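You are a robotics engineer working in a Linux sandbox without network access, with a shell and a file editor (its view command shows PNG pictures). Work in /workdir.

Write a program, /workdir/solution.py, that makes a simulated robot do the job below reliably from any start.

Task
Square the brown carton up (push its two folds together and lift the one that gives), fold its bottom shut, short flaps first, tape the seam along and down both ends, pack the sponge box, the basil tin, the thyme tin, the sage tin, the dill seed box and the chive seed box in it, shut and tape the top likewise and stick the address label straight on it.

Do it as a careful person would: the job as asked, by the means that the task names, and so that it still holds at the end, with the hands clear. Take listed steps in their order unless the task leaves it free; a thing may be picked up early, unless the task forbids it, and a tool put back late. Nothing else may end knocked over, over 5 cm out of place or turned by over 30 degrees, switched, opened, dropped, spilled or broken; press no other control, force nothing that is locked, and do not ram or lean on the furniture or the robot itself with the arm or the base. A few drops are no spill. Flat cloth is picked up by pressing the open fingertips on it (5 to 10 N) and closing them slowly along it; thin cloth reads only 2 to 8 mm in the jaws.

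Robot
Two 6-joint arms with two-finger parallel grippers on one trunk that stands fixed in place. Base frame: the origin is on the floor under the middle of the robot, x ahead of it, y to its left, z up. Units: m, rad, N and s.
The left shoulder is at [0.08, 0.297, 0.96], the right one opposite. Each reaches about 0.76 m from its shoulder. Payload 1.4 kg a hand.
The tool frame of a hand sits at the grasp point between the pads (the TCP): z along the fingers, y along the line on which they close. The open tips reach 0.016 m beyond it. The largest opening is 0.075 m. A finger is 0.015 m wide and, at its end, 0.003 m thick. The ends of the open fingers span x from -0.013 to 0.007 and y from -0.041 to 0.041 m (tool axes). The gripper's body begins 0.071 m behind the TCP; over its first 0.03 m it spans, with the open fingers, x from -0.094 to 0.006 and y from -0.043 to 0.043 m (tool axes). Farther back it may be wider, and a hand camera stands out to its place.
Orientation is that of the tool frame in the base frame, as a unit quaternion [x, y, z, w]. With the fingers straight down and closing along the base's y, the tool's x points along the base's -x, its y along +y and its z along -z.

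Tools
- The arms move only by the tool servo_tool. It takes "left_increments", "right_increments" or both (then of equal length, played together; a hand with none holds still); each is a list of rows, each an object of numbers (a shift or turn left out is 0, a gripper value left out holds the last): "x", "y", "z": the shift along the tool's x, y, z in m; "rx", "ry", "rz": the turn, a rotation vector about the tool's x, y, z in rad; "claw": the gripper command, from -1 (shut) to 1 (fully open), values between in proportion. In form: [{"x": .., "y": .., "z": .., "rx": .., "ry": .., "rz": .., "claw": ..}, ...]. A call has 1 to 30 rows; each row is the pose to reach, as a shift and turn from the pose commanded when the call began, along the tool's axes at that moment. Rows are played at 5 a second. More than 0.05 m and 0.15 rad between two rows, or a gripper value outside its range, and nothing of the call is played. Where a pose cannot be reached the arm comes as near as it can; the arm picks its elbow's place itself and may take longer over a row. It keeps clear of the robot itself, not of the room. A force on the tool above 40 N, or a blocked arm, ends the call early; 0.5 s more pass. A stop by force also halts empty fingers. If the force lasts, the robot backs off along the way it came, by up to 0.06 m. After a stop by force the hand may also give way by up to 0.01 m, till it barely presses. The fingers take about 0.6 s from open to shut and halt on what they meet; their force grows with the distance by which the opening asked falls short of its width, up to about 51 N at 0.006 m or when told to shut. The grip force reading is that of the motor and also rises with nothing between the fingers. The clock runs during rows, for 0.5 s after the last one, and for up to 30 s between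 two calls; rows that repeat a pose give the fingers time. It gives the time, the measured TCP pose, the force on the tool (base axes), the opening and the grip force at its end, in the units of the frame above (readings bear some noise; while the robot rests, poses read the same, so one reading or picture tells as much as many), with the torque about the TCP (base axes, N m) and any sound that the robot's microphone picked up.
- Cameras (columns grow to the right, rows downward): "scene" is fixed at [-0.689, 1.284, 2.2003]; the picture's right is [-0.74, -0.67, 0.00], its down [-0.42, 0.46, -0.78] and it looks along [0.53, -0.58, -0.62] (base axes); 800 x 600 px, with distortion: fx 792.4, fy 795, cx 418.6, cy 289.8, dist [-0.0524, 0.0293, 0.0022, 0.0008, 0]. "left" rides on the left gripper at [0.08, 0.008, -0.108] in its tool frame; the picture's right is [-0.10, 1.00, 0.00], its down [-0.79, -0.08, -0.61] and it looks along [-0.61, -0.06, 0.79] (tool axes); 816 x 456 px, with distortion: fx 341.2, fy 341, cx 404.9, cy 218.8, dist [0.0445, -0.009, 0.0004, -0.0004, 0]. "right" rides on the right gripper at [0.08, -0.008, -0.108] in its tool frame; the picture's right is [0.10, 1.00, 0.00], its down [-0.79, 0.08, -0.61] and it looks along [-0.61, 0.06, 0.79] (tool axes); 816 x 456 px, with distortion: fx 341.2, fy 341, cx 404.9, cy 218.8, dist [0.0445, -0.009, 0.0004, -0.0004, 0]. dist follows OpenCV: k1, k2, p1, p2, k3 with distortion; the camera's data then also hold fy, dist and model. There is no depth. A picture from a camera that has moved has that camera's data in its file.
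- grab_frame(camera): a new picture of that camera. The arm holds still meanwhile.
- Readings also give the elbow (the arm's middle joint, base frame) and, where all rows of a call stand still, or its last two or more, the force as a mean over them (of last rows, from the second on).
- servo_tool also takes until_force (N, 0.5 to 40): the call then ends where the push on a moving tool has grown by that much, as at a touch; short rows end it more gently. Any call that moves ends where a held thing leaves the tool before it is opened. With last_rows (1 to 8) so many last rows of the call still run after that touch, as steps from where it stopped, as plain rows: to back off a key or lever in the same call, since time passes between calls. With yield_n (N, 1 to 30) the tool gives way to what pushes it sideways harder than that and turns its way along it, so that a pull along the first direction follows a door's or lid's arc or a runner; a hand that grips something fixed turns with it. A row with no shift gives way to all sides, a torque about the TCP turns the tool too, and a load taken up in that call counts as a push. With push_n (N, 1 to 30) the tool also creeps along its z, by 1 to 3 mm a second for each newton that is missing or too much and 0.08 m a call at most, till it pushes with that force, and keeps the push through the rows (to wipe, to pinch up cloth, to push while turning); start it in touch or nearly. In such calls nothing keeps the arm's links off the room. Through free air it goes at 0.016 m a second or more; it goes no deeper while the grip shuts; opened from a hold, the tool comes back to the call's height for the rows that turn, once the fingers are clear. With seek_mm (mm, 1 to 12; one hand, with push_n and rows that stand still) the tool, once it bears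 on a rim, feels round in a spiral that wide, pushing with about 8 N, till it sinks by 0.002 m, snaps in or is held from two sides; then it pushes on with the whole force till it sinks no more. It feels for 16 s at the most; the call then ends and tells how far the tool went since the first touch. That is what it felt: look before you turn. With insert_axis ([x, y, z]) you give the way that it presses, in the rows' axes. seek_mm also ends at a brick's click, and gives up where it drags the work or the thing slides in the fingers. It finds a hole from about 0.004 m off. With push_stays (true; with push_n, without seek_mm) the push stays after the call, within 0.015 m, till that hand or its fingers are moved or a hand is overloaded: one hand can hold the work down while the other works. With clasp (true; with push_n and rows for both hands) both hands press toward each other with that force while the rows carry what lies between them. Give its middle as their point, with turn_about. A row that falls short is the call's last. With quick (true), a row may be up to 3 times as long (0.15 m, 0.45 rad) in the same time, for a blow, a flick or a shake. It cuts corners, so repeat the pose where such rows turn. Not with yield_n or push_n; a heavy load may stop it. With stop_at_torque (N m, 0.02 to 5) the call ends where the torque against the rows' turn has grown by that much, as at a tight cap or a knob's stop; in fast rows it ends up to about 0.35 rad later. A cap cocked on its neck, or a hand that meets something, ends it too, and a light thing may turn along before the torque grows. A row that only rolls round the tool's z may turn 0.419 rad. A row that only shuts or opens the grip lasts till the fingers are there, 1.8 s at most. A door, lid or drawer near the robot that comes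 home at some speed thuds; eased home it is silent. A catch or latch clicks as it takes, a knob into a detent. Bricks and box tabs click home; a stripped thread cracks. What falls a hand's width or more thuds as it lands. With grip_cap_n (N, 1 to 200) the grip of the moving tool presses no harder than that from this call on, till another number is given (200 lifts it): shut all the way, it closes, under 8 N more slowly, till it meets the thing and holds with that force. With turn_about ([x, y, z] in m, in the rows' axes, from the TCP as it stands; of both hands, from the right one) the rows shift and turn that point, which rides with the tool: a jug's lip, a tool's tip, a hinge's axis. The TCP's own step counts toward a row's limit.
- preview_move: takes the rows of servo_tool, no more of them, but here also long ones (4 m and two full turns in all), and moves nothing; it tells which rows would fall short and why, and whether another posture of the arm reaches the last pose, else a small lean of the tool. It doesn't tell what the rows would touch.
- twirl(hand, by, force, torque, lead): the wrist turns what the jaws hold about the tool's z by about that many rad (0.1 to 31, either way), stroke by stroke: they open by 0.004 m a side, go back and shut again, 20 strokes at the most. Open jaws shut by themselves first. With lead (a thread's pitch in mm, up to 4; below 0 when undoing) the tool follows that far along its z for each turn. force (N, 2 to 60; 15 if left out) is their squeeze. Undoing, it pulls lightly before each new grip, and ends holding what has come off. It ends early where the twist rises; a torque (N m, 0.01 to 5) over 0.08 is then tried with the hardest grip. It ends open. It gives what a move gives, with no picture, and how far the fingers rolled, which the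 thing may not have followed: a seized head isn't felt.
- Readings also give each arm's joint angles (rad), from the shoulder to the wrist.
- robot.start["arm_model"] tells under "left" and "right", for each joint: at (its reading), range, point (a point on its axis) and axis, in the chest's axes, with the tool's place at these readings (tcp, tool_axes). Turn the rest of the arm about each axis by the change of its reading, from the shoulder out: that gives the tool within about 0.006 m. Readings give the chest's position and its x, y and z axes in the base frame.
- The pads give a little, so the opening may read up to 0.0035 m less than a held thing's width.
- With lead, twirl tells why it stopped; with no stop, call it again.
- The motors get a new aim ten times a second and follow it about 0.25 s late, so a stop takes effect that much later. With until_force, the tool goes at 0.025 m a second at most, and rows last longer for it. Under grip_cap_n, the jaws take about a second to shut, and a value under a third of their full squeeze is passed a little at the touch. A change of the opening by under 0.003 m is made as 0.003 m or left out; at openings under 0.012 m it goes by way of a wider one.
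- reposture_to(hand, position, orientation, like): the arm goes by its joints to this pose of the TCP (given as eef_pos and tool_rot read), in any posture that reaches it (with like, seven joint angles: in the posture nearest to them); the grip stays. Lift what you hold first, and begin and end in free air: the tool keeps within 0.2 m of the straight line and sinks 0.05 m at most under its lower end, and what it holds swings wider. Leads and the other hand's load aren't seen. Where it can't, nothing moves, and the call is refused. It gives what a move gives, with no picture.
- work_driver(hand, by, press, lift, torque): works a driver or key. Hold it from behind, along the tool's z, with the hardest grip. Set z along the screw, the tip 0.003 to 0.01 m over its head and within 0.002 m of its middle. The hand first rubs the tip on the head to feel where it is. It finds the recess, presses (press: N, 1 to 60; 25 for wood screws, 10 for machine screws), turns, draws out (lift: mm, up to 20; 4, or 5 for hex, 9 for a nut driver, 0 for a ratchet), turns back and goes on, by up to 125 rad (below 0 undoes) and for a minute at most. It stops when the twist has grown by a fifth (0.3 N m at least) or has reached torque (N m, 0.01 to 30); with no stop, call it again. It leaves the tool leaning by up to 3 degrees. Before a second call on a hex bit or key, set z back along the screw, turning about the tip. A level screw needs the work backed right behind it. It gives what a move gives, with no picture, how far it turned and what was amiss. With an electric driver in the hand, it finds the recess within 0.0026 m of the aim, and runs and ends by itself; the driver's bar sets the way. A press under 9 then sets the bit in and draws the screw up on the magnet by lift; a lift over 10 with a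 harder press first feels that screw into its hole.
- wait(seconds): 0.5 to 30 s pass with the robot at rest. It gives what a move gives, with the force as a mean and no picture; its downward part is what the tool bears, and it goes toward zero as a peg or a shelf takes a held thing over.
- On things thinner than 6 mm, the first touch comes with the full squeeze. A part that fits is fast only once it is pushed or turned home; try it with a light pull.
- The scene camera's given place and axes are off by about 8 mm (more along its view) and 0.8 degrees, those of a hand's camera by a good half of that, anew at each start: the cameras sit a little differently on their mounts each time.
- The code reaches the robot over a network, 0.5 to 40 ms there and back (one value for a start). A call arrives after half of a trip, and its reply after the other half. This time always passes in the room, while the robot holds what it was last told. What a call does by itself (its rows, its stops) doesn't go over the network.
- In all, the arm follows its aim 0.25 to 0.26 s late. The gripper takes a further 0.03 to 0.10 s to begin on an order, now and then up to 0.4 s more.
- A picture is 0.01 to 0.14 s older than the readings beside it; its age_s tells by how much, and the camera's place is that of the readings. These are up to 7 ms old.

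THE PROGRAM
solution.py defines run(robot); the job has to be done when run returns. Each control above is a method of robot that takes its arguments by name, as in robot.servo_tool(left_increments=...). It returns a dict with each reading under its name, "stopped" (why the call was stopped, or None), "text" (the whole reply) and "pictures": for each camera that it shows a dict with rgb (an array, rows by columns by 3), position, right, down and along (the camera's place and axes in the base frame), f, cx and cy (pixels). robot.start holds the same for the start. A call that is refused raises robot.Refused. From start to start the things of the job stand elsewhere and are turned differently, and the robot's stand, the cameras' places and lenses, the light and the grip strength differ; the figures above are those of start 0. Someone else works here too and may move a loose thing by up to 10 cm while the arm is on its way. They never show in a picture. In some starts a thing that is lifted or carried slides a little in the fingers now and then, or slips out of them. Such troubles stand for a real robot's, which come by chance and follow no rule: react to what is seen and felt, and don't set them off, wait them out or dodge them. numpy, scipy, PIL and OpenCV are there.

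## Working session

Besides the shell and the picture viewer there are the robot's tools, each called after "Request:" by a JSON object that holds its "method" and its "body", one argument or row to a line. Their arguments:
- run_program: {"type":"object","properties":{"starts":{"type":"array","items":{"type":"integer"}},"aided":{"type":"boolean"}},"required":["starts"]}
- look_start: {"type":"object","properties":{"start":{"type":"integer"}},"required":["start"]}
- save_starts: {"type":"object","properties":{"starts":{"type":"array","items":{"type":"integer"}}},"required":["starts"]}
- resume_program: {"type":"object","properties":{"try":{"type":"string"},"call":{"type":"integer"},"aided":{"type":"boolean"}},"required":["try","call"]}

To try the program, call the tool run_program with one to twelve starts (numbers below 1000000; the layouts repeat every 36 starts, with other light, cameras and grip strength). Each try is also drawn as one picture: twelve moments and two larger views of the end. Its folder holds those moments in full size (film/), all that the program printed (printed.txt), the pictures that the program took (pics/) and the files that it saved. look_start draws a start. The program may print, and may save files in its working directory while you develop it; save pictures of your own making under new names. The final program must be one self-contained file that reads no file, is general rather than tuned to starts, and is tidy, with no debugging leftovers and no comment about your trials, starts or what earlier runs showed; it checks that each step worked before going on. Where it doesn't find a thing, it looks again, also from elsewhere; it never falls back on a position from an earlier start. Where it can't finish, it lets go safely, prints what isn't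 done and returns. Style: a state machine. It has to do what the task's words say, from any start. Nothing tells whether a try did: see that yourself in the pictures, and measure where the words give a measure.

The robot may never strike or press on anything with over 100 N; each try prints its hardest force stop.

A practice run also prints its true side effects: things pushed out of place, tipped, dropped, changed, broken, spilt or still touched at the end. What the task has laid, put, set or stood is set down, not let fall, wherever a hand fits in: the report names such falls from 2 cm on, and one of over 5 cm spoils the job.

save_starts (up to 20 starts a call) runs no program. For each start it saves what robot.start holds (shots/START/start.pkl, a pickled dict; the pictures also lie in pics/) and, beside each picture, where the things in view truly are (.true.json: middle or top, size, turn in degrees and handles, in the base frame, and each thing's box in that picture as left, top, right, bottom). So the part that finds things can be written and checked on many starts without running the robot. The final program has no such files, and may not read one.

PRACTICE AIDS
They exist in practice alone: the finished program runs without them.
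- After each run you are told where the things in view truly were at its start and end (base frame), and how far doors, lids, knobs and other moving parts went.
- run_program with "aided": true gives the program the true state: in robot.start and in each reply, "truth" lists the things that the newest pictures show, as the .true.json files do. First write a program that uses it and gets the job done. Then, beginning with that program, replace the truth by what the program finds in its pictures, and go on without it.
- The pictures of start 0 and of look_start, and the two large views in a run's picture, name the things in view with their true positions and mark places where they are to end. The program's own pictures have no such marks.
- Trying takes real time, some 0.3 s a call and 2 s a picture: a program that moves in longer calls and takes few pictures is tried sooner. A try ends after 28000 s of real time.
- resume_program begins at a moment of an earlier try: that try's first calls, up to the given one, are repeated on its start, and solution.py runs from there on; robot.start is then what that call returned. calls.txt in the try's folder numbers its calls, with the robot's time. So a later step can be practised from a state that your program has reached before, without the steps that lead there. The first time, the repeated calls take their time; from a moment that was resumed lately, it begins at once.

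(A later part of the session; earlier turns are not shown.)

Request:
{"method": "run_program", "body": {
  "starts": [3,16,18,19],
  "aided": true
}}

```text
start 3: the program ran to its end; ended at 1308 s after 538 calls; force stops 0; side effects: none; picture: runs/091_start3/film.png
truly, at the start (base frame, m): brown carton middle [0.525, 0.048, 0.742], turned -98.0 degrees; sponge box middle [0.591, 0.283, 0.77], turned 180.0 degrees; brown carton inside top [0.481, 0.054, 0.818], turned -98.0 degrees; basil tin middle [0.502, 0.458, 0.765], turned 169.0 degrees; thyme tin middle [0.498, 0.37, 0.765], turned 177.0 degrees; sage tin middle [0.494, 0.282, 0.765], turned -175.0 degrees; dill seed box middle [0.599, 0.455, 0.761], turned 175.0 degrees; chive seed box middle [0.596, 0.373, 0.761], turned 177.0 degrees; address label middle [0.5, -0.455, 0.824], turned -86.0 degrees; brown carton back bottom flap middle [0.418, -0.089, 0.751], turned to 0.0 degrees (shut 90.0, open 0.0); brown carton right bottom flap middle [0.417, -0.124, 0.744], turned to -0.0 degrees (shut 90.0, open 0.0); brown carton front bottom flap middle [0.437, 0.06, 0.742], turned to 0.0 degrees (shut 90.0, open 0.0); brown carton left bottom flap middle [0.446, 0.094, 0.748], turned to 0.0 degrees (shut 90.0, open 0.0); brown carton back wall middle [0.506, -0.1, 0.751], turned to 178.0 degrees (shut 90.0, open 0.0); brown carton left wall middle [0.53, 0.083, 0.748], turned to 2.0 degrees (shut 90.0, open 0.0); brown carton back top flap middle [0.594, -0.112, 0.751], turned to 0.0 degrees (shut 90.0, open 0.0)
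truly, at the end (base frame, m): brown carton middle [0.512, -0.029, 0.792], turned -82.0 degrees; sponge box middle [0.395, -0.029, 0.767], turned 95.0 degrees; thyme tin middle [0.489, -0.064, 0.762], turned 95.0 degrees; sage tin middle [0.398, -0.05, 0.803], turned 101.0 degrees; dill seed box middle [0.485, -0.036, 0.791], turned 101.0 degrees; chive seed box middle [0.478, -0.036, 0.815], turned -179.0 degrees; address label middle [0.5, -0.455, 0.824], turned -86.0 degrees; green tape gun middle [0.366, -0.348, 0.778], turned 55.0 degrees; brown carton right top flap middle [0.452, -0.153, 0.877], turned to 1.4 degrees (shut 90.0, open 0.0); brown carton right wall middle [0.452, -0.154, 0.793], turned to 87.4 degrees (shut 90.0, open 0.0); brown carton back top flap middle [0.363, -0.057, 0.881], turned to 2.4 degrees (shut 90.0, open 0.0); tape board middle [0.5, -0.387, 0.744], turned -86.0 degrees; label feeder middle [0.526, -0.453, 0.786], turned -86.0 degrees; brown carton back wall middle [0.361, -0.057, 0.793], turned to 92.6 degrees (shut 90.0, open 0.0); brown carton right bottom flap middle [0.445, -0.116, 0.746], turned to 89.7 degrees (shut 90.0, open 0.0); brown carton front top flap middle [0.513, -0.029, 0.881], turned to -1.4 degrees (shut 90.0, open 0.0)
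truly, parts that move: brown carton back bottom flap turns from 90 (shut) to 0 (open) degrees: 0 at the start, -1.6 to 90.3 on the way, 89.9 at the end; brown carton right bottom flap turns from 90 (shut) to 0 (open) degrees: -0 at the start, -0 to 150.8 on the way, 89.7 at the end; brown carton front bottom flap turns from 90 (shut) to 0 (open) degrees: 0 at the start, -1.5 to 90.3 on the way, 90 at the end; brown carton left bottom flap turns from 90 (shut) to 0 (open) degrees: 0 at the start, 0 to 147.6 on the way, 89.7 at the end; brown carton back wall turns from 90 (shut) to 0 (open) degrees: 178 at the start, 45 to 178 on the way, 92.6 at the end; brown carton left wall turns from 90 (shut) to 0 (open) degrees: 2 at the start, 2 to 135.1 on the way, 87.4 at the end; brown carton back top flap turns from 90 (shut) to 0 (open) degrees: 0 at the start, -2.3 to 7.1 on the way, 2.4 at the end; brown carton left top flap turns from 90 (shut) to 0 (open) degrees: 0 at the start, -4.3 to 1.4 on the way, 1.4 at the end
calibrated 157 cpu 110 marks (1492, 3)
SQUARE0 157; STAND2 268; FOLD_SHORT4 308; FOLD_LONG6 341; TAPE8 407; TURN10 584; PACK13 684; FOLD_SHORT20 1047;

start 16: the program ran to its end; ended at 553 s after 270 calls; force stops 0; side effects: none; picture: runs/091_start16/film.png
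truly, at the start (base frame, m): brown carton middle [0.443, 0.11, 0.742], turned -71.0 degrees; sponge box middle [0.38, 0.342, 0.77], turned 83.0 degrees; brown carton inside top [0.401, 0.095, 0.818], turned -71.0 degrees; basil tin middle [0.564, 0.41, 0.765], turned 73.0 degrees; thyme tin middle [0.477, 0.425, 0.765], turned 81.0 degrees; sage tin middle [0.39, 0.439, 0.765], turned 89.0 degrees; dill seed box middle [0.55, 0.314, 0.761], turned 78.0 degrees; chive seed box middle [0.469, 0.328, 0.761], turned 80.0 degrees; address label middle [0.505, -0.407, 0.824], turned -100.0 degrees; brown carton front bottom flap middle [0.359, 0.081, 0.742], turned to 0.0 degrees (shut 90.0, open 0.0); brown carton back bottom flap middle [0.407, -0.061, 0.751], turned to 0.0 degrees (shut 90.0, open 0.0); brown carton left bottom flap middle [0.351, 0.116, 0.748], turned to 0.0 degrees (shut 90.0, open 0.0); brown carton left wall middle [0.431, 0.143, 0.748], turned to 2.0 degrees (shut 90.0, open 0.0); brown carton back wall middle [0.491, -0.032, 0.751], turned to 178.0 degrees (shut 90.0, open 0.0); brown carton left top flap middle [0.512, 0.17, 0.748], turned to 0.0 degrees (shut 90.0, open 0.0); brown carton front top flap middle [0.527, 0.138, 0.742], turned to 0.0 degrees (shut 90.0, open 0.0)
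truly, at the end (base frame, m): brown carton middle [0.474, 0.012, 0.742], turned -100.0 degrees; sponge box middle [0.38, 0.342, 0.77], turned 83.0 degrees; brown carton inside top [0.43, 0.02, 0.818], turned -100.0 degrees; basil tin middle [0.564, 0.41, 0.765], turned 73.0 degrees; thyme tin middle [0.477, 0.425, 0.765], turned 81.0 degrees; sage tin middle [0.39, 0.439, 0.765], turned 89.0 degrees; dill seed box middle [0.55, 0.314, 0.761], turned 78.0 degrees; chive seed box middle [0.469, 0.328, 0.761], turned 80.0 degrees; address label middle [0.505, -0.407, 0.824], turned -100.0 degrees; label feeder middle [0.53, -0.411, 0.786], turned -100.0 degrees; brown carton right bottom flap middle [0.37, -0.087, 0.818], turned to 0.0 degrees (shut 90.0, open 0.0); tape board middle [0.521, -0.341, 0.744], turned -100.0 degrees; brown carton right wall middle [0.453, -0.102, 0.818], turned to 86.6 degrees (shut 90.0, open 0.0); green tape gun middle [0.533, -0.273, 0.778], turned -10.0 degrees; goods board middle [0.469, 0.375, 0.744], turned 81.0 degrees; brown carton right top flap middle [0.537, -0.117, 0.818], turned to 0.1 degrees (shut 90.0, open 0.0)
truly, parts that move: brown carton front bottom flap turns from 90 (shut) to 0 (open) degrees: 0 at the start, 0 to 0.1 on the way, 0.1 at the end; brown carton back bottom flap turns from 90 (shut) to 0 (open) degrees: 0 at the start, 0 to 0 on the way, 0 at the end; brown carton left bottom flap turns from 90 (shut) to 0 (open) degrees: 0 at the start, 0 to 0 on the way, 0 at the end; brown carton left wall turns from 90 (shut) to 0 (open) degrees: 2 at the start, 2 to 87.9 on the way, 87.9 at the end; brown carton back wall turns from 90 (shut) to 0 (open) degrees: 178 at the start, 45 to 178 on the way, 93.4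 at the end; brown carton left top flap turns from 90 (shut) to 0 (open) degrees: 0 at the start, 0 to 0 on the way, 0 at the end; brown carton front top flap turns from 90 (shut) to 0 (open) degrees: 0 at the start, 0 to 0.1 on the way, 0.1 at the end; brown carton back top flap turns from 90 (shut) to 0 (open) degrees: 0 at the start, 0 to 0 on the way, 0 at the end
calibrated 155 cpu 128 marks (1195, 3)
SQUARE0 155; TROUBLE 242 the folds did not give [('square', 1451)]
TROUBLE 303 the folds did not give [('square', 1451)]
TROUBLE 343 the folds did not give [('square', 1451)]
TROUBLE 403 the folds did not give [('square', 1451)]
TROUBLE 465 the folds did not give [('square', 1451)]

start 18: the program ran to its end; ended at 1217 s after 501 calls; force stops 0; side effects: none; picture: runs/091_start18/film.png
truly, at the start (base frame, m): brown carton middle [0.374, -0.009, 0.742], turned -89.0 degrees; sponge box middle [0.443, 0.404, 0.77], turned -9.0 degrees; brown carton inside top [0.329, -0.01, 0.818], turned -89.0 degrees; basil tin middle [0.504, 0.218, 0.765], turned -20.0 degrees; thyme tin middle [0.522, 0.304, 0.765], turned -12.0 degrees; sage tin middle [0.54, 0.39, 0.765], turned -4.0 degrees; dill seed box middle [0.409, 0.236, 0.761], turned -14.0 degrees; chive seed box middle [0.425, 0.316, 0.761], turned -12.0 degrees; address label middle [0.407, -0.489, 0.824], turned -81.0 degrees; brown carton front bottom flap middle [0.285, -0.011, 0.742], turned to 0.0 degrees (shut 90.0, open 0.0); brown carton left bottom flap middle [0.288, 0.024, 0.748], turned to 0.0 degrees (shut 90.0, open 0.0); brown carton back bottom flap middle [0.289, -0.161, 0.751], turned to 0.0 degrees (shut 90.0, open 0.0); brown carton left wall middle [0.373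, 0.026, 0.748], turned to 2.0 degrees (shut 90.0, open 0.0); brown carton back wall middle [0.377, -0.159, 0.751], turned to 178.0 degrees (shut 90.0, open 0.0); brown carton left top flap middle [0.458, 0.028, 0.748], turned to 0.0 degrees (shut 90.0, open 0.0); brown carton front top flap middle [0.463, -0.007, 0.742], turned to 0.0 degrees (shut 90.0, open 0.0)
truly, at the end (base frame, m): brown carton middle [0.481, -0.046, 0.792], turned -72.0 degrees; sponge box middle [0.371, -0.081, 0.767], turned -71.0 degrees; brown carton inside top [0.408, -0.069, 0.748], turned -72.0 degrees; basil tin middle [0.448, -0.033, 0.762], turned -26.0 degrees; thyme tin middle [0.465, -0.085, 0.763], turned -74.0 degrees; sage tin middle [0.369, -0.087, 0.803], turned -161.0 degrees; dill seed box middle [0.455, -0.055, 0.791], turned -72.0 degrees; chive seed box middle [0.45, -0.057, 0.815], turned -162.0 degrees; address label middle [0.407, -0.489, 0.824], turned -81.0 degrees; green tape gun middle [0.262, -0.397, 0.778], turned 60.0 degrees; brown carton right top flap middle [0.443, -0.179, 0.877], turned to 0.2 degrees (shut 90.0, open 0.0); brown carton back top flap middle [0.338, -0.099, 0.881], turned to 1.8 degrees (shut 90.0, open 0.0); tape board middle [0.402, -0.421, 0.744], turned -81.0 degrees; brown carton right wall middle [0.443, -0.179, 0.792], turned to 87.5 degrees (shut 90.0, open 0.0); label feeder middle [0.433, -0.485, 0.786], turned -81.0 degrees; brown carton back wall middle [0.337, -0.099, 0.793], turned to 92.5 degrees (shut 90.0, open 0.0)
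truly, parts that move: brown carton front bottom flap turns from 90 (shut) to 0 (open) degrees: 0 at the start, -1.5 to 90.4 on the way, 90.1 at the end; brown carton left bottom flap turns from 90 (shut) to 0 (open) degrees: 0 at the start, 0 to 149.5 on the way, 89.8 at the end; brown carton back bottom flap turns from 90 (shut) to 0 (open) degrees: 0 at the start, -1.4 to 90.5 on the way, 89.9 at the end; brown carton left wall turns from 90 (shut) to 0 (open) degrees: 2 at the start, 2 to 87.5 on the way, 87.5 at the end; brown carton back wall turns from 90 (shut) to 0 (open) degrees: 178 at the start, 45 to 178 on the way, 92.5 at the end; brown carton left top flap turns from 90 (shut) to 0 (open) degrees: 0 at the start, 0 to 0.3 on the way, 0.3 at the end; brown carton front top flap turns from 90 (shut) to 0 (open) degrees: 0 at the start, -9.8 to 0.9 on the way, -1.4 at the end; brown carton back top flap turns from 90 (shut) to 0 (open) degrees: 0 at the start, -2.9 to 6.2 on the way, 1.8 at the end
calibrated 155 cpu 104 marks (1618, 3)
SQUARE0 155; STAND2 269; TROUBLE 299 a pose was out of reach [('stand', 1532), ('grip', 1885), ('grip', 402)]
FOLD_SHORT4 310; FOLD_LONG6 357; TAPE8 431; TURN10 606; PACK13 708; FOLD_SHORT20 1024;

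start 19: the program ran to its end; ended at 1383 s after 572 calls; force stops 0; side effects: none; picture: runs/091_start19/film.png
truly, at the start (base frame, m): brown carton middle [0.444, -0.004, 0.742], turned -94.0 degrees; sponge box middle [0.354, 0.265, 0.77], turned 99.0 degrees; brown carton inside top [0.399, -0.001, 0.818], turned -94.0 degrees; basil tin middle [0.513, 0.381, 0.765], turned 88.0 degrees; thyme tin middle [0.425, 0.371, 0.765], turned 96.0 degrees; sage tin middle [0.338, 0.361, 0.765], turned 104.0 degrees; dill seed box middle [0.525, 0.284, 0.761], turned 94.0 degrees; chive seed box middle [0.444, 0.275, 0.761], turned 96.0 degrees; address label middle [0.386, -0.524, 0.824], turned -99.0 degrees; brown carton front bottom flap middle [0.355, 0.002, 0.742], turned to 0.0 degrees (shut 90.0, open 0.0); brown carton left bottom flap middle [0.361, 0.037, 0.748], turned to 0.0 degrees (shut 90.0, open 0.0); brown carton back bottom flap middle [0.344, -0.147, 0.751], turned to 0.0 degrees (shut 90.0, open 0.0); goods board middle [0.431, 0.321, 0.744], turned 96.0 degrees; brown carton left wall middle [0.446, 0.031, 0.748], turned to 2.0 degrees (shut 90.0, open 0.0); brown carton back wall middle [0.433, -0.154, 0.751], turned to 178.0 degrees (shut 90.0, open 0.0); brown carton left top flap middle [0.531, 0.025, 0.748], turned to 0.0 degrees (shut 90.0, open 0.0)
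truly, at the end (base frame, m): brown carton middle [0.506, -0.044, 0.792], turned -79.0 degrees; address label middle [0.397, -0.068, 0.845], turned 11.0 degrees; green tape gun middle [0.412, -0.389, 0.778], turned -9.0 degrees; brown carton right top flap middle [0.443, -0.134, 0.839], turned to 90.5 degrees (shut 90.0, open 0.0); brown carton right wall middle [0.451, -0.171, 0.792], turned to 87.4 degrees (shut 90.0, open 0.0); tape board middle [0.401, -0.457, 0.744], turned -99.0 degrees; label feeder middle [0.412, -0.527, 0.786], turned -99.0 degrees; brown carton back top flap middle [0.394, -0.071, 0.843], turned to 90.2 degrees (shut 90.0, open 0.0); brown carton back wall middle [0.356, -0.078, 0.793], turned to 92.6 degrees (shut 90.0, open 0.0); goods board middle [0.431, 0.321, 0.744], turned 96.0 degrees; brown carton front top flap middle [0.468, -0.051, 0.843], turned to 90.1 degrees (shut 90.0, open 0.0); brown carton left top flap middle [0.419, 0.012, 0.837], turned to 93.9 degrees (shut 90.0, open 0.0); brown carton left bottom flap middle [0.419, 0.012, 0.746], turned to 89.7 degrees (shut 90.0, open 0.0); brown carton left wall middle [0.41, 0.049, 0.792], turned to 87.4 degrees (shut 90.0, open 0.0)
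truly, parts that move: brown carton front bottom flap turns from 90 (shut) to 0 (open) degrees: 0 at the start, -1.5 to 90.4 on the way, 90 at the end; brown carton left bottom flap turns from 90 (shut) to 0 (open) degrees: 0 at the start, 0 to 150.2 on the way, 89.7 at the end; brown carton back bottom flap turns from 90 (shut) to 0 (open) degrees: 0 at the start, -2.5 to 90.4 on the way, 89.9 at the end; brown carton left wall turns from 90 (shut) to 0 (open) degrees: 2 at the start, 2 to 88 on the way, 87.4 at the end; brown carton back wall turns from 90 (shut) to 0 (open) degrees: 178 at the start, 45 to 178 on the way, 92.6 at the end; brown carton left top flap turns from 90 (shut) to 0 (open) degrees: 0 at the start, 0 to 157 on the way, 93.9 at the end; brown carton back top flap turns from 90 (shut) to 0 (open) degrees: 0 at the start, 0 to 90.3 on the way, 90.2 at the end; brown carton front top flap turns from 90 (shut) to 0 (open) degrees: 0 at the start, -1.3 to 90.4 on the way, 90.1 at the end
calibrated 157 cpu 103 marks (1644, 3)
SQUARE0 157; STAND2 275; FOLD_SHORT4 321; FOLD_LONG6 370; TAPE8 439; TROUBLE 541 a pose was out of reach [('tape', 1651), ('lay_tape', 1689), ('roll', 1668), ('move', 396)]
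TURN10 574; PACK13 678; TROUBLE 860 the hand missed the sage tin []
FOLD_SHORT21 984; FOLD_LONG23 1052; TAPE25 1121; TROUBLE 1209 a pose was out of reach [('tape', 1651), ('lay_tape', 1689), ('roll', 1668), ('move', 396)]
RETURN_GUN27 1242; LABEL29 1264; DONE31 1375;
```

```bash
cd /workdir; cat src/h_job.py | sed -n 1,330p
```

```text
# ------------------------------------------------------------------ the job

class State(Enum):
    SURVEY = 'find the things'
    SQUARE = 'square the carton up'
    STAND = 'stand it bottom up'
    FOLD_SHORT = 'fold the short flaps'
    FOLD_LONG = 'fold the long flaps'
    TAPE = 'tape the seam'
    TURN = 'turn the carton upright'
    PACK = 'pack the goods'
    RETURN_GUN = 'put the tape gun back'
    LABEL = 'stick the label on'
    DONE = 'done'


class Job:
    """Each state looks at the work and, unless it finds its step done, acts and comes round to look again."""

    def __init__(self, rig, bench, eyes):
        self.rig, self.bench, self.eyes = rig, bench, eyes
        self.hold = None
        self.packed = []
        self.squeeze, self.spread_by = 17, 0.005

    # ---- helpers

    def commands(self, frame, touches):
        return {hand: self.rig.poised(hand, frame @ T, frame[:3, :3] @ force) for hand, (T, force) in touches.items()}

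    def work(self, frame, *touches, **options):
        self.rig.move(*(self.commands(frame, touch) for touch in touches), **options)

    def reach(self, frame, touches, opening=0.0):
        """Bring the hands through free air to these touches, and make sure that the carton is still there."""
        for hand, T in self.commands(frame, touches).items():
            self.rig.travel(hand, T, opening)
        self.eyes.confirm_carton(touches)

    def room(self, hand, poses, ignore, enough=0.015):
        """How freely a hand can take these poses, up to what is enough."""
        joints = [inverse(hand, T) for T in poses]
        return min(min(enough, enough * margin / 0.15, self.rig.clearance(hand, q, 0.04, ignore)) for q, margin in joints)

    def parking(self):
        """The gun turned on its board so that the right hand can take it either way round."""
        def parked(back, turn):
            return self.bench.station @ pose((-back, 0.015, 0), Rz(rad(turn))) @ pose((-0.04, -0.012, 0))

        def worth(way):
            rooms = [self.room(RIGHT, [parked(*way) @ hold], ('gun', 'board', 'table', 'carton'), 0.03)
                     for hold in (TAPING_HOLD, *CARRYING_HOLDS)]
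            return min(rooms[0], max(rooms[1:])) - 0.03 * abs(way[0] - 0.12) - 1e-4 * abs(way[1] - 60)

        return parked(*max(grid((0.12, 0.105, 0.09, 0.075), (50, 60, 70, 80)), key=worth))

    def expect(self, **changes):
        self.bench.set_carton(replace(self.bench.carton, **changes))

    def site(self, carton, yaws, touches, held=(), beyond=0.0):
        """The best place for a carton, turned by one of the yaws, for these touches, with the gun held so and room beyond it."""
        rig, yaws = self.rig, rad(yaws)
        height = 0 if carton.lie is Lie.TUBE else carton.crease[2, 3] - TABLE
        low, high = carton.bounds[0], carton.bounds[1] + X * beyond
        outline = balls(np.unique(np.r_[grid(np.linspace(low[0], high[0], 7), (low[1], high[1]), (0.004, high[2])),
                                        grid((low[0], high[0]), np.linspace(low[1], high[1], 9), (0.004, high[2]))], axis=0))
        poses = [(hand, raised(T, height), NO_LOAD, len(touch) > 1 and hand == [*touch][-1])
                 for touch in touches for hand, (T, _) in touch.items()]
        poses += [(RIGHT, raised(G, height) @ TAPING_HOLD, carried(inv(TAPING_HOLD), GUN_SHAPE), True) for G in held]
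        things = rig.around(('carton', 'table'))
        others = rig.around(('carton', 'table', 'gun')) if held else things
        things = things + list(gun_boxes(self.parking).values())

        def worth(place):
            ring = carried(place, outline)
            rooms = [rig.gaps(ring, things).min(), self.bench.on_the_table(ring) + 0.05]
            if min(rooms) < 0.002:
                return min(rooms) - 1
            arms = {}
            for hand, T, load, paired in poses:
                q, margin = inverse(hand, place @ T)
                if margin < -0.4:
                    return margin
                arms[hand] = rig.shape(hand, q, 0.0)
                rooms += [0.1 * margin, rig.gaps(np.r_[arms[hand], carried(place @ T, load)], others).min()]
                if paired:
                    rooms.append(between(arms[LEFT], arms[RIGHT]) - 0.008 * (not held))
            rooms = np.minimum(rooms, 0.02)
            return rooms.min() + rooms.mean() - 0.01 * norm(apart(place, carton.place) * vec(1, 0.1))

        if min(yaws) - 0.1 < yaw_of(carton.place) < max(yaws) + 0.1:
            staying = worth(carton.place) + 0.008
        else:
            staying = -np.inf
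        if staying > 0.04:
            return carton.place
        places = grid(np.arange(0.32, 0.58, 0.03), np.arange(-0.18, 0.23, 0.03), yaws)
        x, y, yaw = max(places, key=lambda place: worth(standing_at(*place)))
        best = max((standing_at(x + dx, y + dy, yaw) for dx, dy in grid(*[(-0.012, 0, 0.012)] * 2)), key=worth)
        return carton.place if staying >= worth(best) else best

    def shove(self, goal):
        """Slide the standing carton between the fingertips to another place; false if it is there already."""
        carton = self.bench.carton
        if goal is carton.place:
            return False
        start, end = carton.crease, replace(carton, place=goal).crease
        self.reach(start, at_ends(0.025, height=0.005))
        self.work(start, at_ends(force=3), speed=0.04, dwell=1)
        self.rig.move(*(self.commands(blend(start, end, t), at_ends(force=3)) for t in np.linspace(0, 1, 7)[1:]),
                      speed=0.05, turn=0.25, dwell=2)
        self.expect(place=goal)
        self.work(end, at_ends(0.025, height=0.005), speed=0.05)
        return True

    def settle(self, yaws, touches, **needs):
        """Bring the standing carton to where these touches can be made; gives the frame of its upper crease."""
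        if self.shove(self.site(self.bench.carton, yaws, touches, **needs)):
            self.eyes.find_carton()
        return self.bench.carton.crease

    def recover(self, trouble):
        """Come clear after a step that failed, lay down what is still held, and look at what became of the things."""
        rig, bench = self.rig, self.bench
        if isinstance(trouble, Slipped) and self.hold is not None:
            G = rig.at(RIGHT) @ inv(self.hold)
            self.release_gun(standing_at(G[0, 3], G[1, 3], yaw_of(G), GUN_HEIGHT))
        for hand in HANDS:
            rig.back_off(hand)
        if self.hold is not None:
            self.park_gun()
        if bench.carton:
            self.eyes.find_carton()

    # ---- squaring and standing up

    def square(self):
        tube = self.eyes.find_carton()
        if tube.opening > rad(72):
            return State.STAND
        if tube.opening < rad(10):
            self.drag(self.site(tube, (-10, 0, 10), SQUARING))
        self.open_up(self.bench.carton)
        return State.SQUARE

    def drag(self, goal):
        start = self.bench.carton.place
        if goal is start:
            return
        self.reach(start, on_flat(0.04))
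        self.work(start, on_flat(0.006), on_flat(0, 5), speed=0.06, dwell=2)
        self.rig.move(*(self.commands(blend(start, goal, t), on_flat(0, 5)) for t in (0.33, 0.67, 1)),
                      speed=0.04, turn=0.2, dwell=2)
        self.expect(place=goal)
        self.work(goal, on_flat(0.04))
        self.eyes.find_carton()

    def open_up(self, tube):
        """Push the folds together, then lay the tube over the other way so that it springs back to square."""
        rig, C, start = self.rig, tube.place, tube.opening * (tube.opening > rad(10))
        goal = self.site(replace(tube, place=C @ pose(-0.12 * Y), opening=rad(150)), (-10, 0, 10), SQUARED)
        self.reach(C, at_folds(0, gap=0.012, height=0.05))
        self.work(C, {hand: (raised(T, -T[2, 3] - T[2, 2] * FINGERTIP[2]), -3 * Z) for hand, (T, _) in at_folds(0, gap=0.012).items()},
                  speed=0.04, dwell=2)
        table = {hand: rig.tip(hand)[2] - TABLE - 0.0007 for hand in HANDS}

        def folds(angle, force=0.0, gap=0.0):
            return {hand: (raised(T, table[hand]), push) for hand, (T, push) in at_folds(angle, force, gap).items()}

        self.work(C, folds(start, gap=0.004), speed=0.04, dwell=1)
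        table[RIGHT] += 0.7 * (apply(C @ folds(start)[RIGHT][0], FINGERTIP) - rig.tip(RIGHT))[2]
        self.work(C, folds(start, gap=-0.003), folds(start, 3, -0.003), folds(start, 7), speed=0.025, dwell=1)
        if not start:
            self.break_open(C, folds)
        easing = ((35, 14, 0), (45, 10, 0), (55, 7, 0.15), (65, 5, 0.4), (75, 3, 1))
        rig.move(*(self.commands(blend(C, goal, part), at_folds(rad(angle), force))
                   for angle, force, part in easing if rad(angle) > start), speed=0.04, turn=0.3, dwell=1)

        def over(angle, inward=0.0, down=0.0, gap=0.0):
            return {RIGHT: (at_folds(rad(angle), gap=gap, height=1.5 * gap - 0.002)[RIGHT][0], vec(0, inward, -down))}

        self.work(goal, over(88, 3, 3), over(88, 3, 10), speed=0.04, dwell=1)
        self.work(goal, *({LEFT: at_folds(0, gap=gap, height=height)[LEFT]} for gap, height in ((0.04, 0.04), (0.12, 0.12), (0.24, 0.2))))
        self.work(goal, over(100, 2, 9), over(112, 1, 7), over(125, 0, 5), over(140, 0, 4), over(150, 0, 3), speed=0.05, dwell=10)
        self.work(goal, *(over(angle, gap=0.003) for angle in (135, 120, 105, 90, 75)), over(75, gap=0.03), speed=0.06)
        self.expect(place=goal, opening=rad(85))

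    def break_open(self, C, folds):
        """Squeeze the flat carton and lift one fold; if it gives, the fingertips come a little nearer to each other."""
        def span():
            return norm(self.rig.tip(LEFT) - self.rig.tip(RIGHT))

        self.work(C, folds(rad(3), 11), folds(rad(6), self.squeeze), speed=0.03, dwell=3)
        flat = span()
        if flat > 0.335:
            self.work(C, *(folds(rad(angle), self.squeeze) for angle in (11, 18)), folds(rad(26), 17), speed=0.04, dwell=2)
        if not 0.004 < flat - span() < 0.03:
            self.work(C, folds(rad(8), 11), folds(rad(3), 6), folds(0), at_folds(0, gap=0.012, height=0.01), speed=0.04)
            self.squeeze += 2 * (flat > 0.335)
            raise Trouble('the folds did not give')

    def stand(self):
        rig, carton = self.rig, self.bench.carton
        if carton.lie is Lie.BOTTOM_UP:
            return State.FOLD_SHORT
        lying = carton.place @ pose(-Y * 0.076 * np.cos(carton.opening))
        goal = self.site(replace(carton, lie=Lie.BOTTOM_UP), FOLDING_YAWS, FOLDING)

        def worth(way):
            reach, tip, pinch, turn = flipping(*way, lying, goal)
            return self.room(way[0], reach + tip + turn, ('carton',)) - 0.01 * way[1]

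        hand, slant = max(itertools.product(HANDS, rad((30, 45, 60))), key=worth)
        reach, tip, pinch, turn = flipping(hand, slant, lying, goal)
        rig.travel(OTHER[hand], REST[OTHER[hand]])
        rig.travel(hand, reach[0], 0.04)
        self.eyes.confirm_carton([hand])
        try:
            rig.follow(hand, reach[1], *tip, speed=0.05)
            rig.follow(hand, pinch, speed=0.03, opening={hand: 0}, dwell=3, grip_cap_n=200)
            rig.follow(hand, *turn, speed=0.08, dwell=1)
            rig.follow(hand, raised(turn[-1], -0.028), speed=0.03, dwell=1)
        finally:
            rig.grip(hand, 0.04)
            rig.follow(hand, rig.aim[hand] @ pose(-Z * 0.05))
            self.eyes.find_carton(Carton(goal, Lie.BOTTOM_UP, carton.opening), carton)
        return State.STAND

    # ---- folding

    def spread(self, B):
        """Bend the long flaps out a little: leaning in, they would bar the way of the short ones."""
        self.reach(B, spreading(-0.018, 0.04))
        self.work(B, spreading(-0.018), speed=0.05)
        self.work(B, spreading(self.spread_by), speed=0.02, dwell=6)
        self.work(B, spreading(-0.015), spreading(-0.015, 0.04), speed=0.04)
        self.spread_by = min(self.spread_by + 0.002, 0.012)
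        self.eyes.find_carton()

    def fold_short(self):
        flaps = self.bench.carton.flaps
        if flaps[1::2].min() > rad(78):
            return State.FOLD_LONG
        B = self.settle(FOLDING_YAWS, FOLDING)
        if flaps[::2].max() > rad(1.5):
            self.spread(B)
            return State.FOLD_SHORT
        self.reach(B, on_short_flaps(0, gap=0.025))
        self.work(B, *(on_short_flaps(a, 4) for a in rad(np.linspace(0, 160, 17))), speed=0.06)
        self.rig.wait(8)
        self.work(B, *(on_short_flaps(a) for a in rad(np.linspace(160, 60, 11))), on_short_flaps(rad(60), gap=0.03), speed=0.06)
        self.expect(flaps=rad((0, 86, 0, 86)))
        self.eyes.find_carton()
        return State.FOLD_SHORT

    def fold_long(self):
        flaps = self.bench.carton.flaps
        if flaps[::2].min() > rad(40):
            return State.TAPE
        B = self.settle(FOLDING_YAWS, FOLDING)
        for hand in (RIGHT, LEFT):
            if flaps[2 if hand == RIGHT else 0] <= rad(40):
                self.fold_flap(B, hand, beside_folded=hand == LEFT or flaps[0] > rad(40))
        self.eyes.find_carton()
        return State.FOLD_LONG

    def fold_flap(self, B, hand, beside_folded):
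        """Fold one long flap down while the other hand keeps the carton from sliding."""
        other, stop = OTHER[hand], -0.015 if beside_folded else 0.035

        def folding(angle, pressed=True):
            radius = 0.061 - angle / 9000
            push = 4.4 * min(1, angle / 12) * vec(np.cos(rad(angle)), 0, -np.sin(rad(angle)) - 0.3) * pressed
            return {hand: on_long_flap(hand, rad(angle), radius, -8 * Z if angle == 90 and pressed else push),
                    other: on_long_flap(other, rad(1.6 * push[0]) * (stop > 0), stop, push * X, gap=0.002 * (angle == 90))}

        self.reach(B, {other: on_long_flap(other, 0, max(stop, 0.01), gap=0.022), hand: on_long_flap(hand, 0, 0.061, gap=0.022)})
        self.work(B, {other: on_long_flap(other, 0, stop, gap=0.015)})
        self.work(B, *map(folding, (0, 6, 12, 20, 30, 45, 60, 75, 88, 90)), speed=0.04)
        self.rig.wait(7)
        self.work(B, *({hand: folding(angle, False)[hand]} for angle in (80, 65, 50, 35, 20)),
                  {other: on_long_flap(other, 0, max(stop, 0.01), gap=0.022), hand: on_long_flap(hand, rad(15), 0.075, gap=0.02)}, speed=0.06)
        flaps = self.bench.carton.flaps.copy()
        flaps[2 if hand == RIGHT else 0] = rad(52)
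        self.expect(flaps=flaps)

    # ---- taping

    def take_gun(self, hold):
        rig = self.rig
        for _ in range(3):
            G = self.bench.gun
            rig.travel(RIGHT, raised(G @ hold, 0.07), 0.05)
            if apart(self.eyes.find_gun(), G)[0] < 0.015:
                break
        G = self.bench.gun
        rig.follow(RIGHT, raised(G @ hold, 0.045), G @ hold, speed=0.05, dwell=1)
        rig.grip(RIGHT, 0)
        if abs(rig.width(RIGHT) - HANDLE_WIDTH) > 0.005:
            rig.grip(RIGHT, 0.05)
            raise Trouble('the hand missed the tape gun')
        self.hold, rig.loads[RIGHT] = hold, carried(inv(hold), GUN_SHAPE)
        self.bench.set_gun(None)
        return G

    def put_gun(self, G):
        rig, hold = self.rig, self.hold
        rig.follow(RIGHT, bearing(raised(G, 0.003), hold), speed=0.05)
        rig.follow(RIGHT, G @ hold, speed=0.03, dwell=1)
        self.release_gun(G)

    def release_gun(self, G):
        self.hold, self.rig.loads[RIGHT] = None, NO_LOAD
        self.bench.set_gun(G)
        self.rig.grip(RIGHT, 0.05)
        self.rig.follow(RIGHT, raised(self.rig.aim[RIGHT], 0.07))
        self.eyes.find_gun()

    def park_gun(self):
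        self.rig.travel(RIGHT, bearing(raised(self.parking, 0.05), self.hold), speed=0.15)
        self.put_gun(self.parking)

    def move_gun(self, goal):
        """Carry the gun low over its board to another place on it."""
        way = [raised(blend(self.bench.gun, goal, t), height) for t in (0, 0.5, 1) for height in (0, 0.04)]
        start = self.take_gun(max(CARRYING_HOLDS, key=lambda hold: self.room(RIGHT, [G @ hold for G in way], ('gun', 'board'))))
        self.rig.follow(RIGHT, *(bearing(raised(blend(start, goal, t), 0.03), self.hold) for t in np.linspace(0, 1, 5)), speed=0.07)
        self.put_gun(goal)
```

```bash
cd /workdir; cat src/g_touches.py; cat dev2/lg.sh
```

```text
# ------------------------------------------------------------------ how the hands meet the things
# A touch is a tool pose and the force that its fingertip exerts, both in the carton's frame: x across
# the carton and away from the robot, y along it to the left, z up.


def fingertip(p, R, point=FINGERTIP):
    return pose(p, R) @ pose(-np.asarray(point))


def leaning(hand, lean, pitch=0.0):
    """Fingers down, with the wrist leaning out to the hand's own side."""
    return Ry(pitch) @ Rx(-SIDE[hand] * lean) @ DOWN


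def on_flat(height, force=0.0):
    """Both hands on top of the flat carton."""
    return {hand: (fingertip((-0.01, 0.09 * side - 0.015, 0.01 - 0.002 * side + height), leaning(hand, 0.6, -0.15)), -Z * force)
            for hand, side in SIDE.items()}


def at_folds(angle, force=0.0, gap=0.0, height=0.0):
    """The left hand stops one fold of the flat carton while the right one lifts the other by an angle.

    At first the fingers stand nearly upright and push level with the creases, or they would slip over the folds or wedge them shut."""
    stop = vec(-0.01, 0.112 + gap, 0.001)
    fold = vec(-0.01, -0.11 - gap - 0.152 * np.cos(angle), 0.152 * np.sin(max(angle, rad(2))) + 0.0017)
    push, seat = unit(stop - fold) * force, -Z * (2.5 + force / 5) * (height == 0)
    left, right = (np.interp(deg(angle), (25, 50), leans) for leans in ((0.3, 0.5), (0.15, 0.6)))
    return {LEFT: (fingertip(stop + Z * height, leaning(LEFT, left, -0.15)), seat - push),
            RIGHT: (fingertip(fold + Z * height, leaning(RIGHT, right, -0.15)), push)}


def rising(lying, goal, angle, lift=0.0):
    """The middle of the open tube on its way from lying to standing, with z toward its bottom flaps."""
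    height = WALL * np.cos(angle) + (HEIGHT / 2 + FLAP) * np.sin(angle) + lift
    return raised(blend(lying, goal, angle / (np.pi / 2)), height) @ pose(R=Ry(angle - np.pi / 2))


def on_flap(hand, slant, tilt=0.0, drop=0.0, depth=0.028):
    """The jaws round the edge of the tube's upper long flap, in the frame that rising gives."""
    side = SIDE[hand]
    R = axes((0, -side * np.sin(slant), -np.cos(slant)), (0, side * np.cos(slant), -np.sin(slant)))
    return pose((WALL - BOARD / 2, side * 0.04, HEIGHT / 2 + FLAP), Ry(tilt)) @ pose((drop, 0, -depth), R)


def flipping(hand, slant, lying, goal):
    """The poses that stand the tube up: lift the flap's edge with open jaws, then pinch it and turn it upright."""
    start, caged = rising(lying, goal, 0), rad(30)
    reach = [start @ on_flap(hand, slant, caged, depth=depth) for depth in (-0.035, 0.028)]
    tip = [rising(lying, goal, a) @ on_flap(hand, slant, caged - a, 0.02) for a in np.linspace(0, caged, 3)]
    pinch = rising(lying, goal, caged) @ on_flap(hand, slant, depth=0.02)
    turn = [rising(lying, goal, a, 0.025) @ on_flap(hand, slant, depth=0.02) for a in np.linspace(caged, np.pi / 2, 6)]
    return reach, tip, pinch, turn


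def at_ends(gap=0.0, force=0.0, height=-0.022):
    """The closed fingertips on the two short walls."""
    return {hand: (fingertip((0, side * (END + 0.003 + gap), height), leaning(hand, rad(30), 0.3 * side - 0.4)),
                   -Y * side * force) for hand, side in SIDE.items()}


def on_short_flaps(angle, force=0.0, gap=0.0):
    touches, lean = {}, rad(np.interp(deg(angle), (0, 90, 140, 160), (30, 15, 0, -4)))
    for hand, side in SIDE.items():
        out, along = vec(0, side * np.cos(angle), np.sin(angle)), vec(0, -side * np.sin(angle), np.cos(angle))
        radius = np.interp(deg(angle), (90, 170), (0.052, 0.044))
        p = vec(-0.032, side * (END - BOARD / 2), 0) + along * radius + out * (0.005 + gap)
        touches[hand] = fingertip(p, leaning(hand, lean)), -out * force
    return touches


def on_long_flap(hand, angle, radius, force=NO_FORCE, gap=0.0):
    """The left hand works the far flap and the right hand the near one; a force's x points inward."""
    side = SIDE[hand]
    out, along = vec(side * np.cos(angle), 0, np.sin(angle)), vec(-side * np.sin(angle), 0, np.cos(angle))
    p = vec(side * (WALL - BOARD / 2), 0, 0) + along * radius + out * (0.002 + gap)
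    if hand == LEFT:
        R = leaning(hand, rad(45), -angle / 9)
    else:
        R = leaning(hand, rad(45), angle / 9 - rad(25)) @ Rz(-np.pi / 2)
    return fingertip(p, R, (0.007, -side * 0.003, 0.016)), force * vec(-side, 1, 1)


def spreading(out, height=0.0):
    """The fingertips inside the long flaps and so far out beyond the walls, in line so that they don't turn the carton."""
    turns = {LEFT: leaning(LEFT, rad(50), rad(6)), RIGHT: leaning(RIGHT, rad(45), -rad(25)) @ Rz(-np.pi / 2)}
    return {hand: (fingertip((-side * (WALL - BOARD + out), 0, 0.06 + height), turns[hand], (0.007, -side * 0.003, 0.016)), -X * side)
            for hand, side in SIDE.items()}


def astride(height=0.0, force=NO_FORCE):
    """The left hand's open fingers on both long flaps."""
    return {LEFT: (fingertip((0, 0.05, 0.004 + height), leaning(LEFT, rad(15)) @ Rz(np.pi / 2), (0.007, 0, 0.016)), force)}


def on_corner(height=0.0, force=0.0):
    """Both left fingertips, edge on so that they don't sink in, on the far corner of the top and out of the tape gun's way."""
    R = Rz(rad(50)) @ Ry(rad(64)) @ DOWN @ Rz(rad(178))
    return {LEFT: (fingertip((0.058, 0.055, 0.003 + height), R, (0.007, 0, 0.016)), -Z * force)}


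def on_axle(x, z, pitch, gap=0.0, force=0.0):
    """The closed fingertips as an axle through the short walls, for the carton to swing on."""
    return {hand: (fingertip((x - 0.004 * side, side * (END + 0.002 + gap), z), leaning(hand, rad(38), rad(pitch))),
                   force * vec(0, -side, 0.07)) for hand, side in SIDE.items()}


def on_seam(along, height, lean=0.0):
    """The tape gun with its roller so far along the seam and over the top, leaning forward by some degrees."""
    return pose((0, along, 0.003 + height), Rx(-rad(lean)) @ np.column_stack([-Z, -Y, -X])) @ pose(-ROLLER)


# The right tool in the gun's frame: for moving it about, and for taping with its nose down.
CARRYING_HOLDS = [pose((-0.068, -0.017, 0), Ry(-lean) @ DOWN) for lean in (0.55, 0.4, 0.25, 0.1)]
TAPING_HOLD = pose((-0.045, -0.017, 0), DOWN @ Rz(np.pi))


def bearing(G, hold, force=NO_FORCE):
    """The right hand's command for having the gun at G, with its roller exerting a force."""
    T, back = G @ hold, inv(hold)
    return pressing(RIGHT, T, GUN_WEIGHT, apply(back, GUN_CENTRE)) @ inv(T) @ pressing(RIGHT, T, force, apply(back, ROLLER))


def packing_lean(along):
    """The hand fits in the carton only if it leans the more, the farther along it reaches."""
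    return rad(5) + 6.5 * along


def on_ware(ware, lean):
    return fingertip((0, 0, ware.size[2] / 2 - 0.015), Ry(-lean) @ np.diag([1.0, -1, -1]))


def in_carton(ware, lean, across, along, height):
    """The left tool holding a ware so high over the carton's floor, in the floor's frame."""
    R = Rz(np.pi / 2) @ Rx(-8 * across) @ Ry(lean - packing_lean(along))
    return pose((across, along, height + ware.size[2] / 2), R) @ on_ware(ware, lean)


def shaft(floor):
    """The open carton's walls and flaps, as boxes."""
    sides = ((WALL - BOARD, END), (END - BOARD, WALL)) * 2
    return [(floor @ pose(R=Rz(k * np.pi / 2)) @ pose((inside + 0.03, 0, 0.085)), vec(0.03, span + 0.06, 0.085))
            for k, (inside, span) in enumerate(sides)]


def on_label(along=0.0, height=0.0):
    """The right jaws round the label's free end, pointing down along it, in the label's frame."""
    R = Ry(rad(40)) @ Rz(rad(-18)) @ np.column_stack([Y, Z, X])
    return fingertip((along - 0.045, 0, height), R, (-0.003, 0, 0.016))


def unrolling(slope, height=0.0):
    """The right hand holding the label taut at a slope in degrees, with its other end stuck where it belongs."""
    return raised(LABEL_PLACE, height) @ on_label(0.0897 - 0.087 * np.cos(rad(slope)), 0.0103 + 0.087 * np.sin(rad(slope)))


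def smoothing(along, height=0.0, force=0.0):
    return {LEFT: (fingertip(apply(LABEL_PLACE, (along, 0, height)), leaning(LEFT, rad(30))), -Z * force)}


# What the hands must be able to reach in each step.
SQUARING = [at_folds(0, gap=0.008), at_folds(rad(45))]
SQUARED = [at_folds(rad(75)), *({LEFT: (T, NO_FORCE)} for T in flipping(LEFT, rad(30), pose(), pose())[0])]
FOLDING_YAWS = (0, 10, 20)
FOLDING = [on_short_flaps(0, gap=0.02), on_short_flaps(rad(140)),
           {hand: on_long_flap(hand, 0, 0.061, gap=0.02) for hand in HANDS},
           {hand: on_long_flap(hand, 0, -0.015, gap=0.015) for hand in HANDS}]
TAPING = [on_seam(-0.15, -0.06), on_seam(-0.16, 0.03), on_seam(-0.11, 0.018), on_seam(0.03, 0.012, 26), on_seam(0.125, 0.012, 52),
          on_seam(0.125, -0.066, 33), on_seam(0.155, -0.04, 40), on_seam(0.15, 0.035, 45)]
# The axle's place and the hands' pitch in each quarter turn: up till the carton hangs aslant, back, down onto
# its far edge, and forward over that edge.
FIRST_QUARTER = [(-0.055, 0.125, -55), (-0.04, 0.197, 8), (-0.075, 0.197, 8), (-0.07, 0.181, 8), (-0.025, 0.173, 12),
                 (0.005, 0.158, 15), (0.015, 0.132, 15)]
SECOND_QUARTER = [(-0.045, WALL, -30), (-0.04, 0.14, 10), (-0.1, 0.14, 10), (-0.095, 0.121, 10), (-0.05, 0.12, 12),
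                  (-0.02, 0.11, 15), (-0.01, 0.095, 15)]
TURNING = [on_axle(x, z + TABLE - BOTTOM_UP, pitch, 0.02) for x, z, pitch in FIRST_QUARTER[::2] + SECOND_QUARTER[::2]]
PACKING = [{LEFT: (raised(in_carton(ware, 0, ware.across, ware.along, ware.base), TABLE + 0.008 - UPRIGHT), NO_FORCE)}
           for ware in WARES[:4]]
LABELLING = [{RIGHT: (unrolling(slope, height), NO_FORCE)} for slope, height in ((52, 0.05), (2, 0))] + [smoothing(-0.05)]
# The closed fingers push the first ware against the near wall.
MAKING_ROOM = [fingertip((across, 0.006, height), Rz(np.pi / 2) @ Rx(roll) @ Ry(-0.1) @ np.diag([1.0, -1, -1]))
               for across, height, roll in ((0.035, 0.06, -0.15), (0.035, 0.026, -0.15), (-0.014, 0.026, 0.05), (0, 0.07, 0))]


#!/bin/bash
# dev2/lg.sh RUNDIRPREFIX [from] [to] : compact log
cat /workdir/runs/$1*/log.txt | awk -v a=${2:-0} -v b=${3:-1e9} '$1>=a && $1<=b' | sed 's/|label \[[^]]*\] -\?[0-9]* [0-9]* //; s/ [a-z][BT]-\?[01]\b//g; s/, /,/g; s/|carton /|c/; s/|gun /|g/' | cut -c1-300
```

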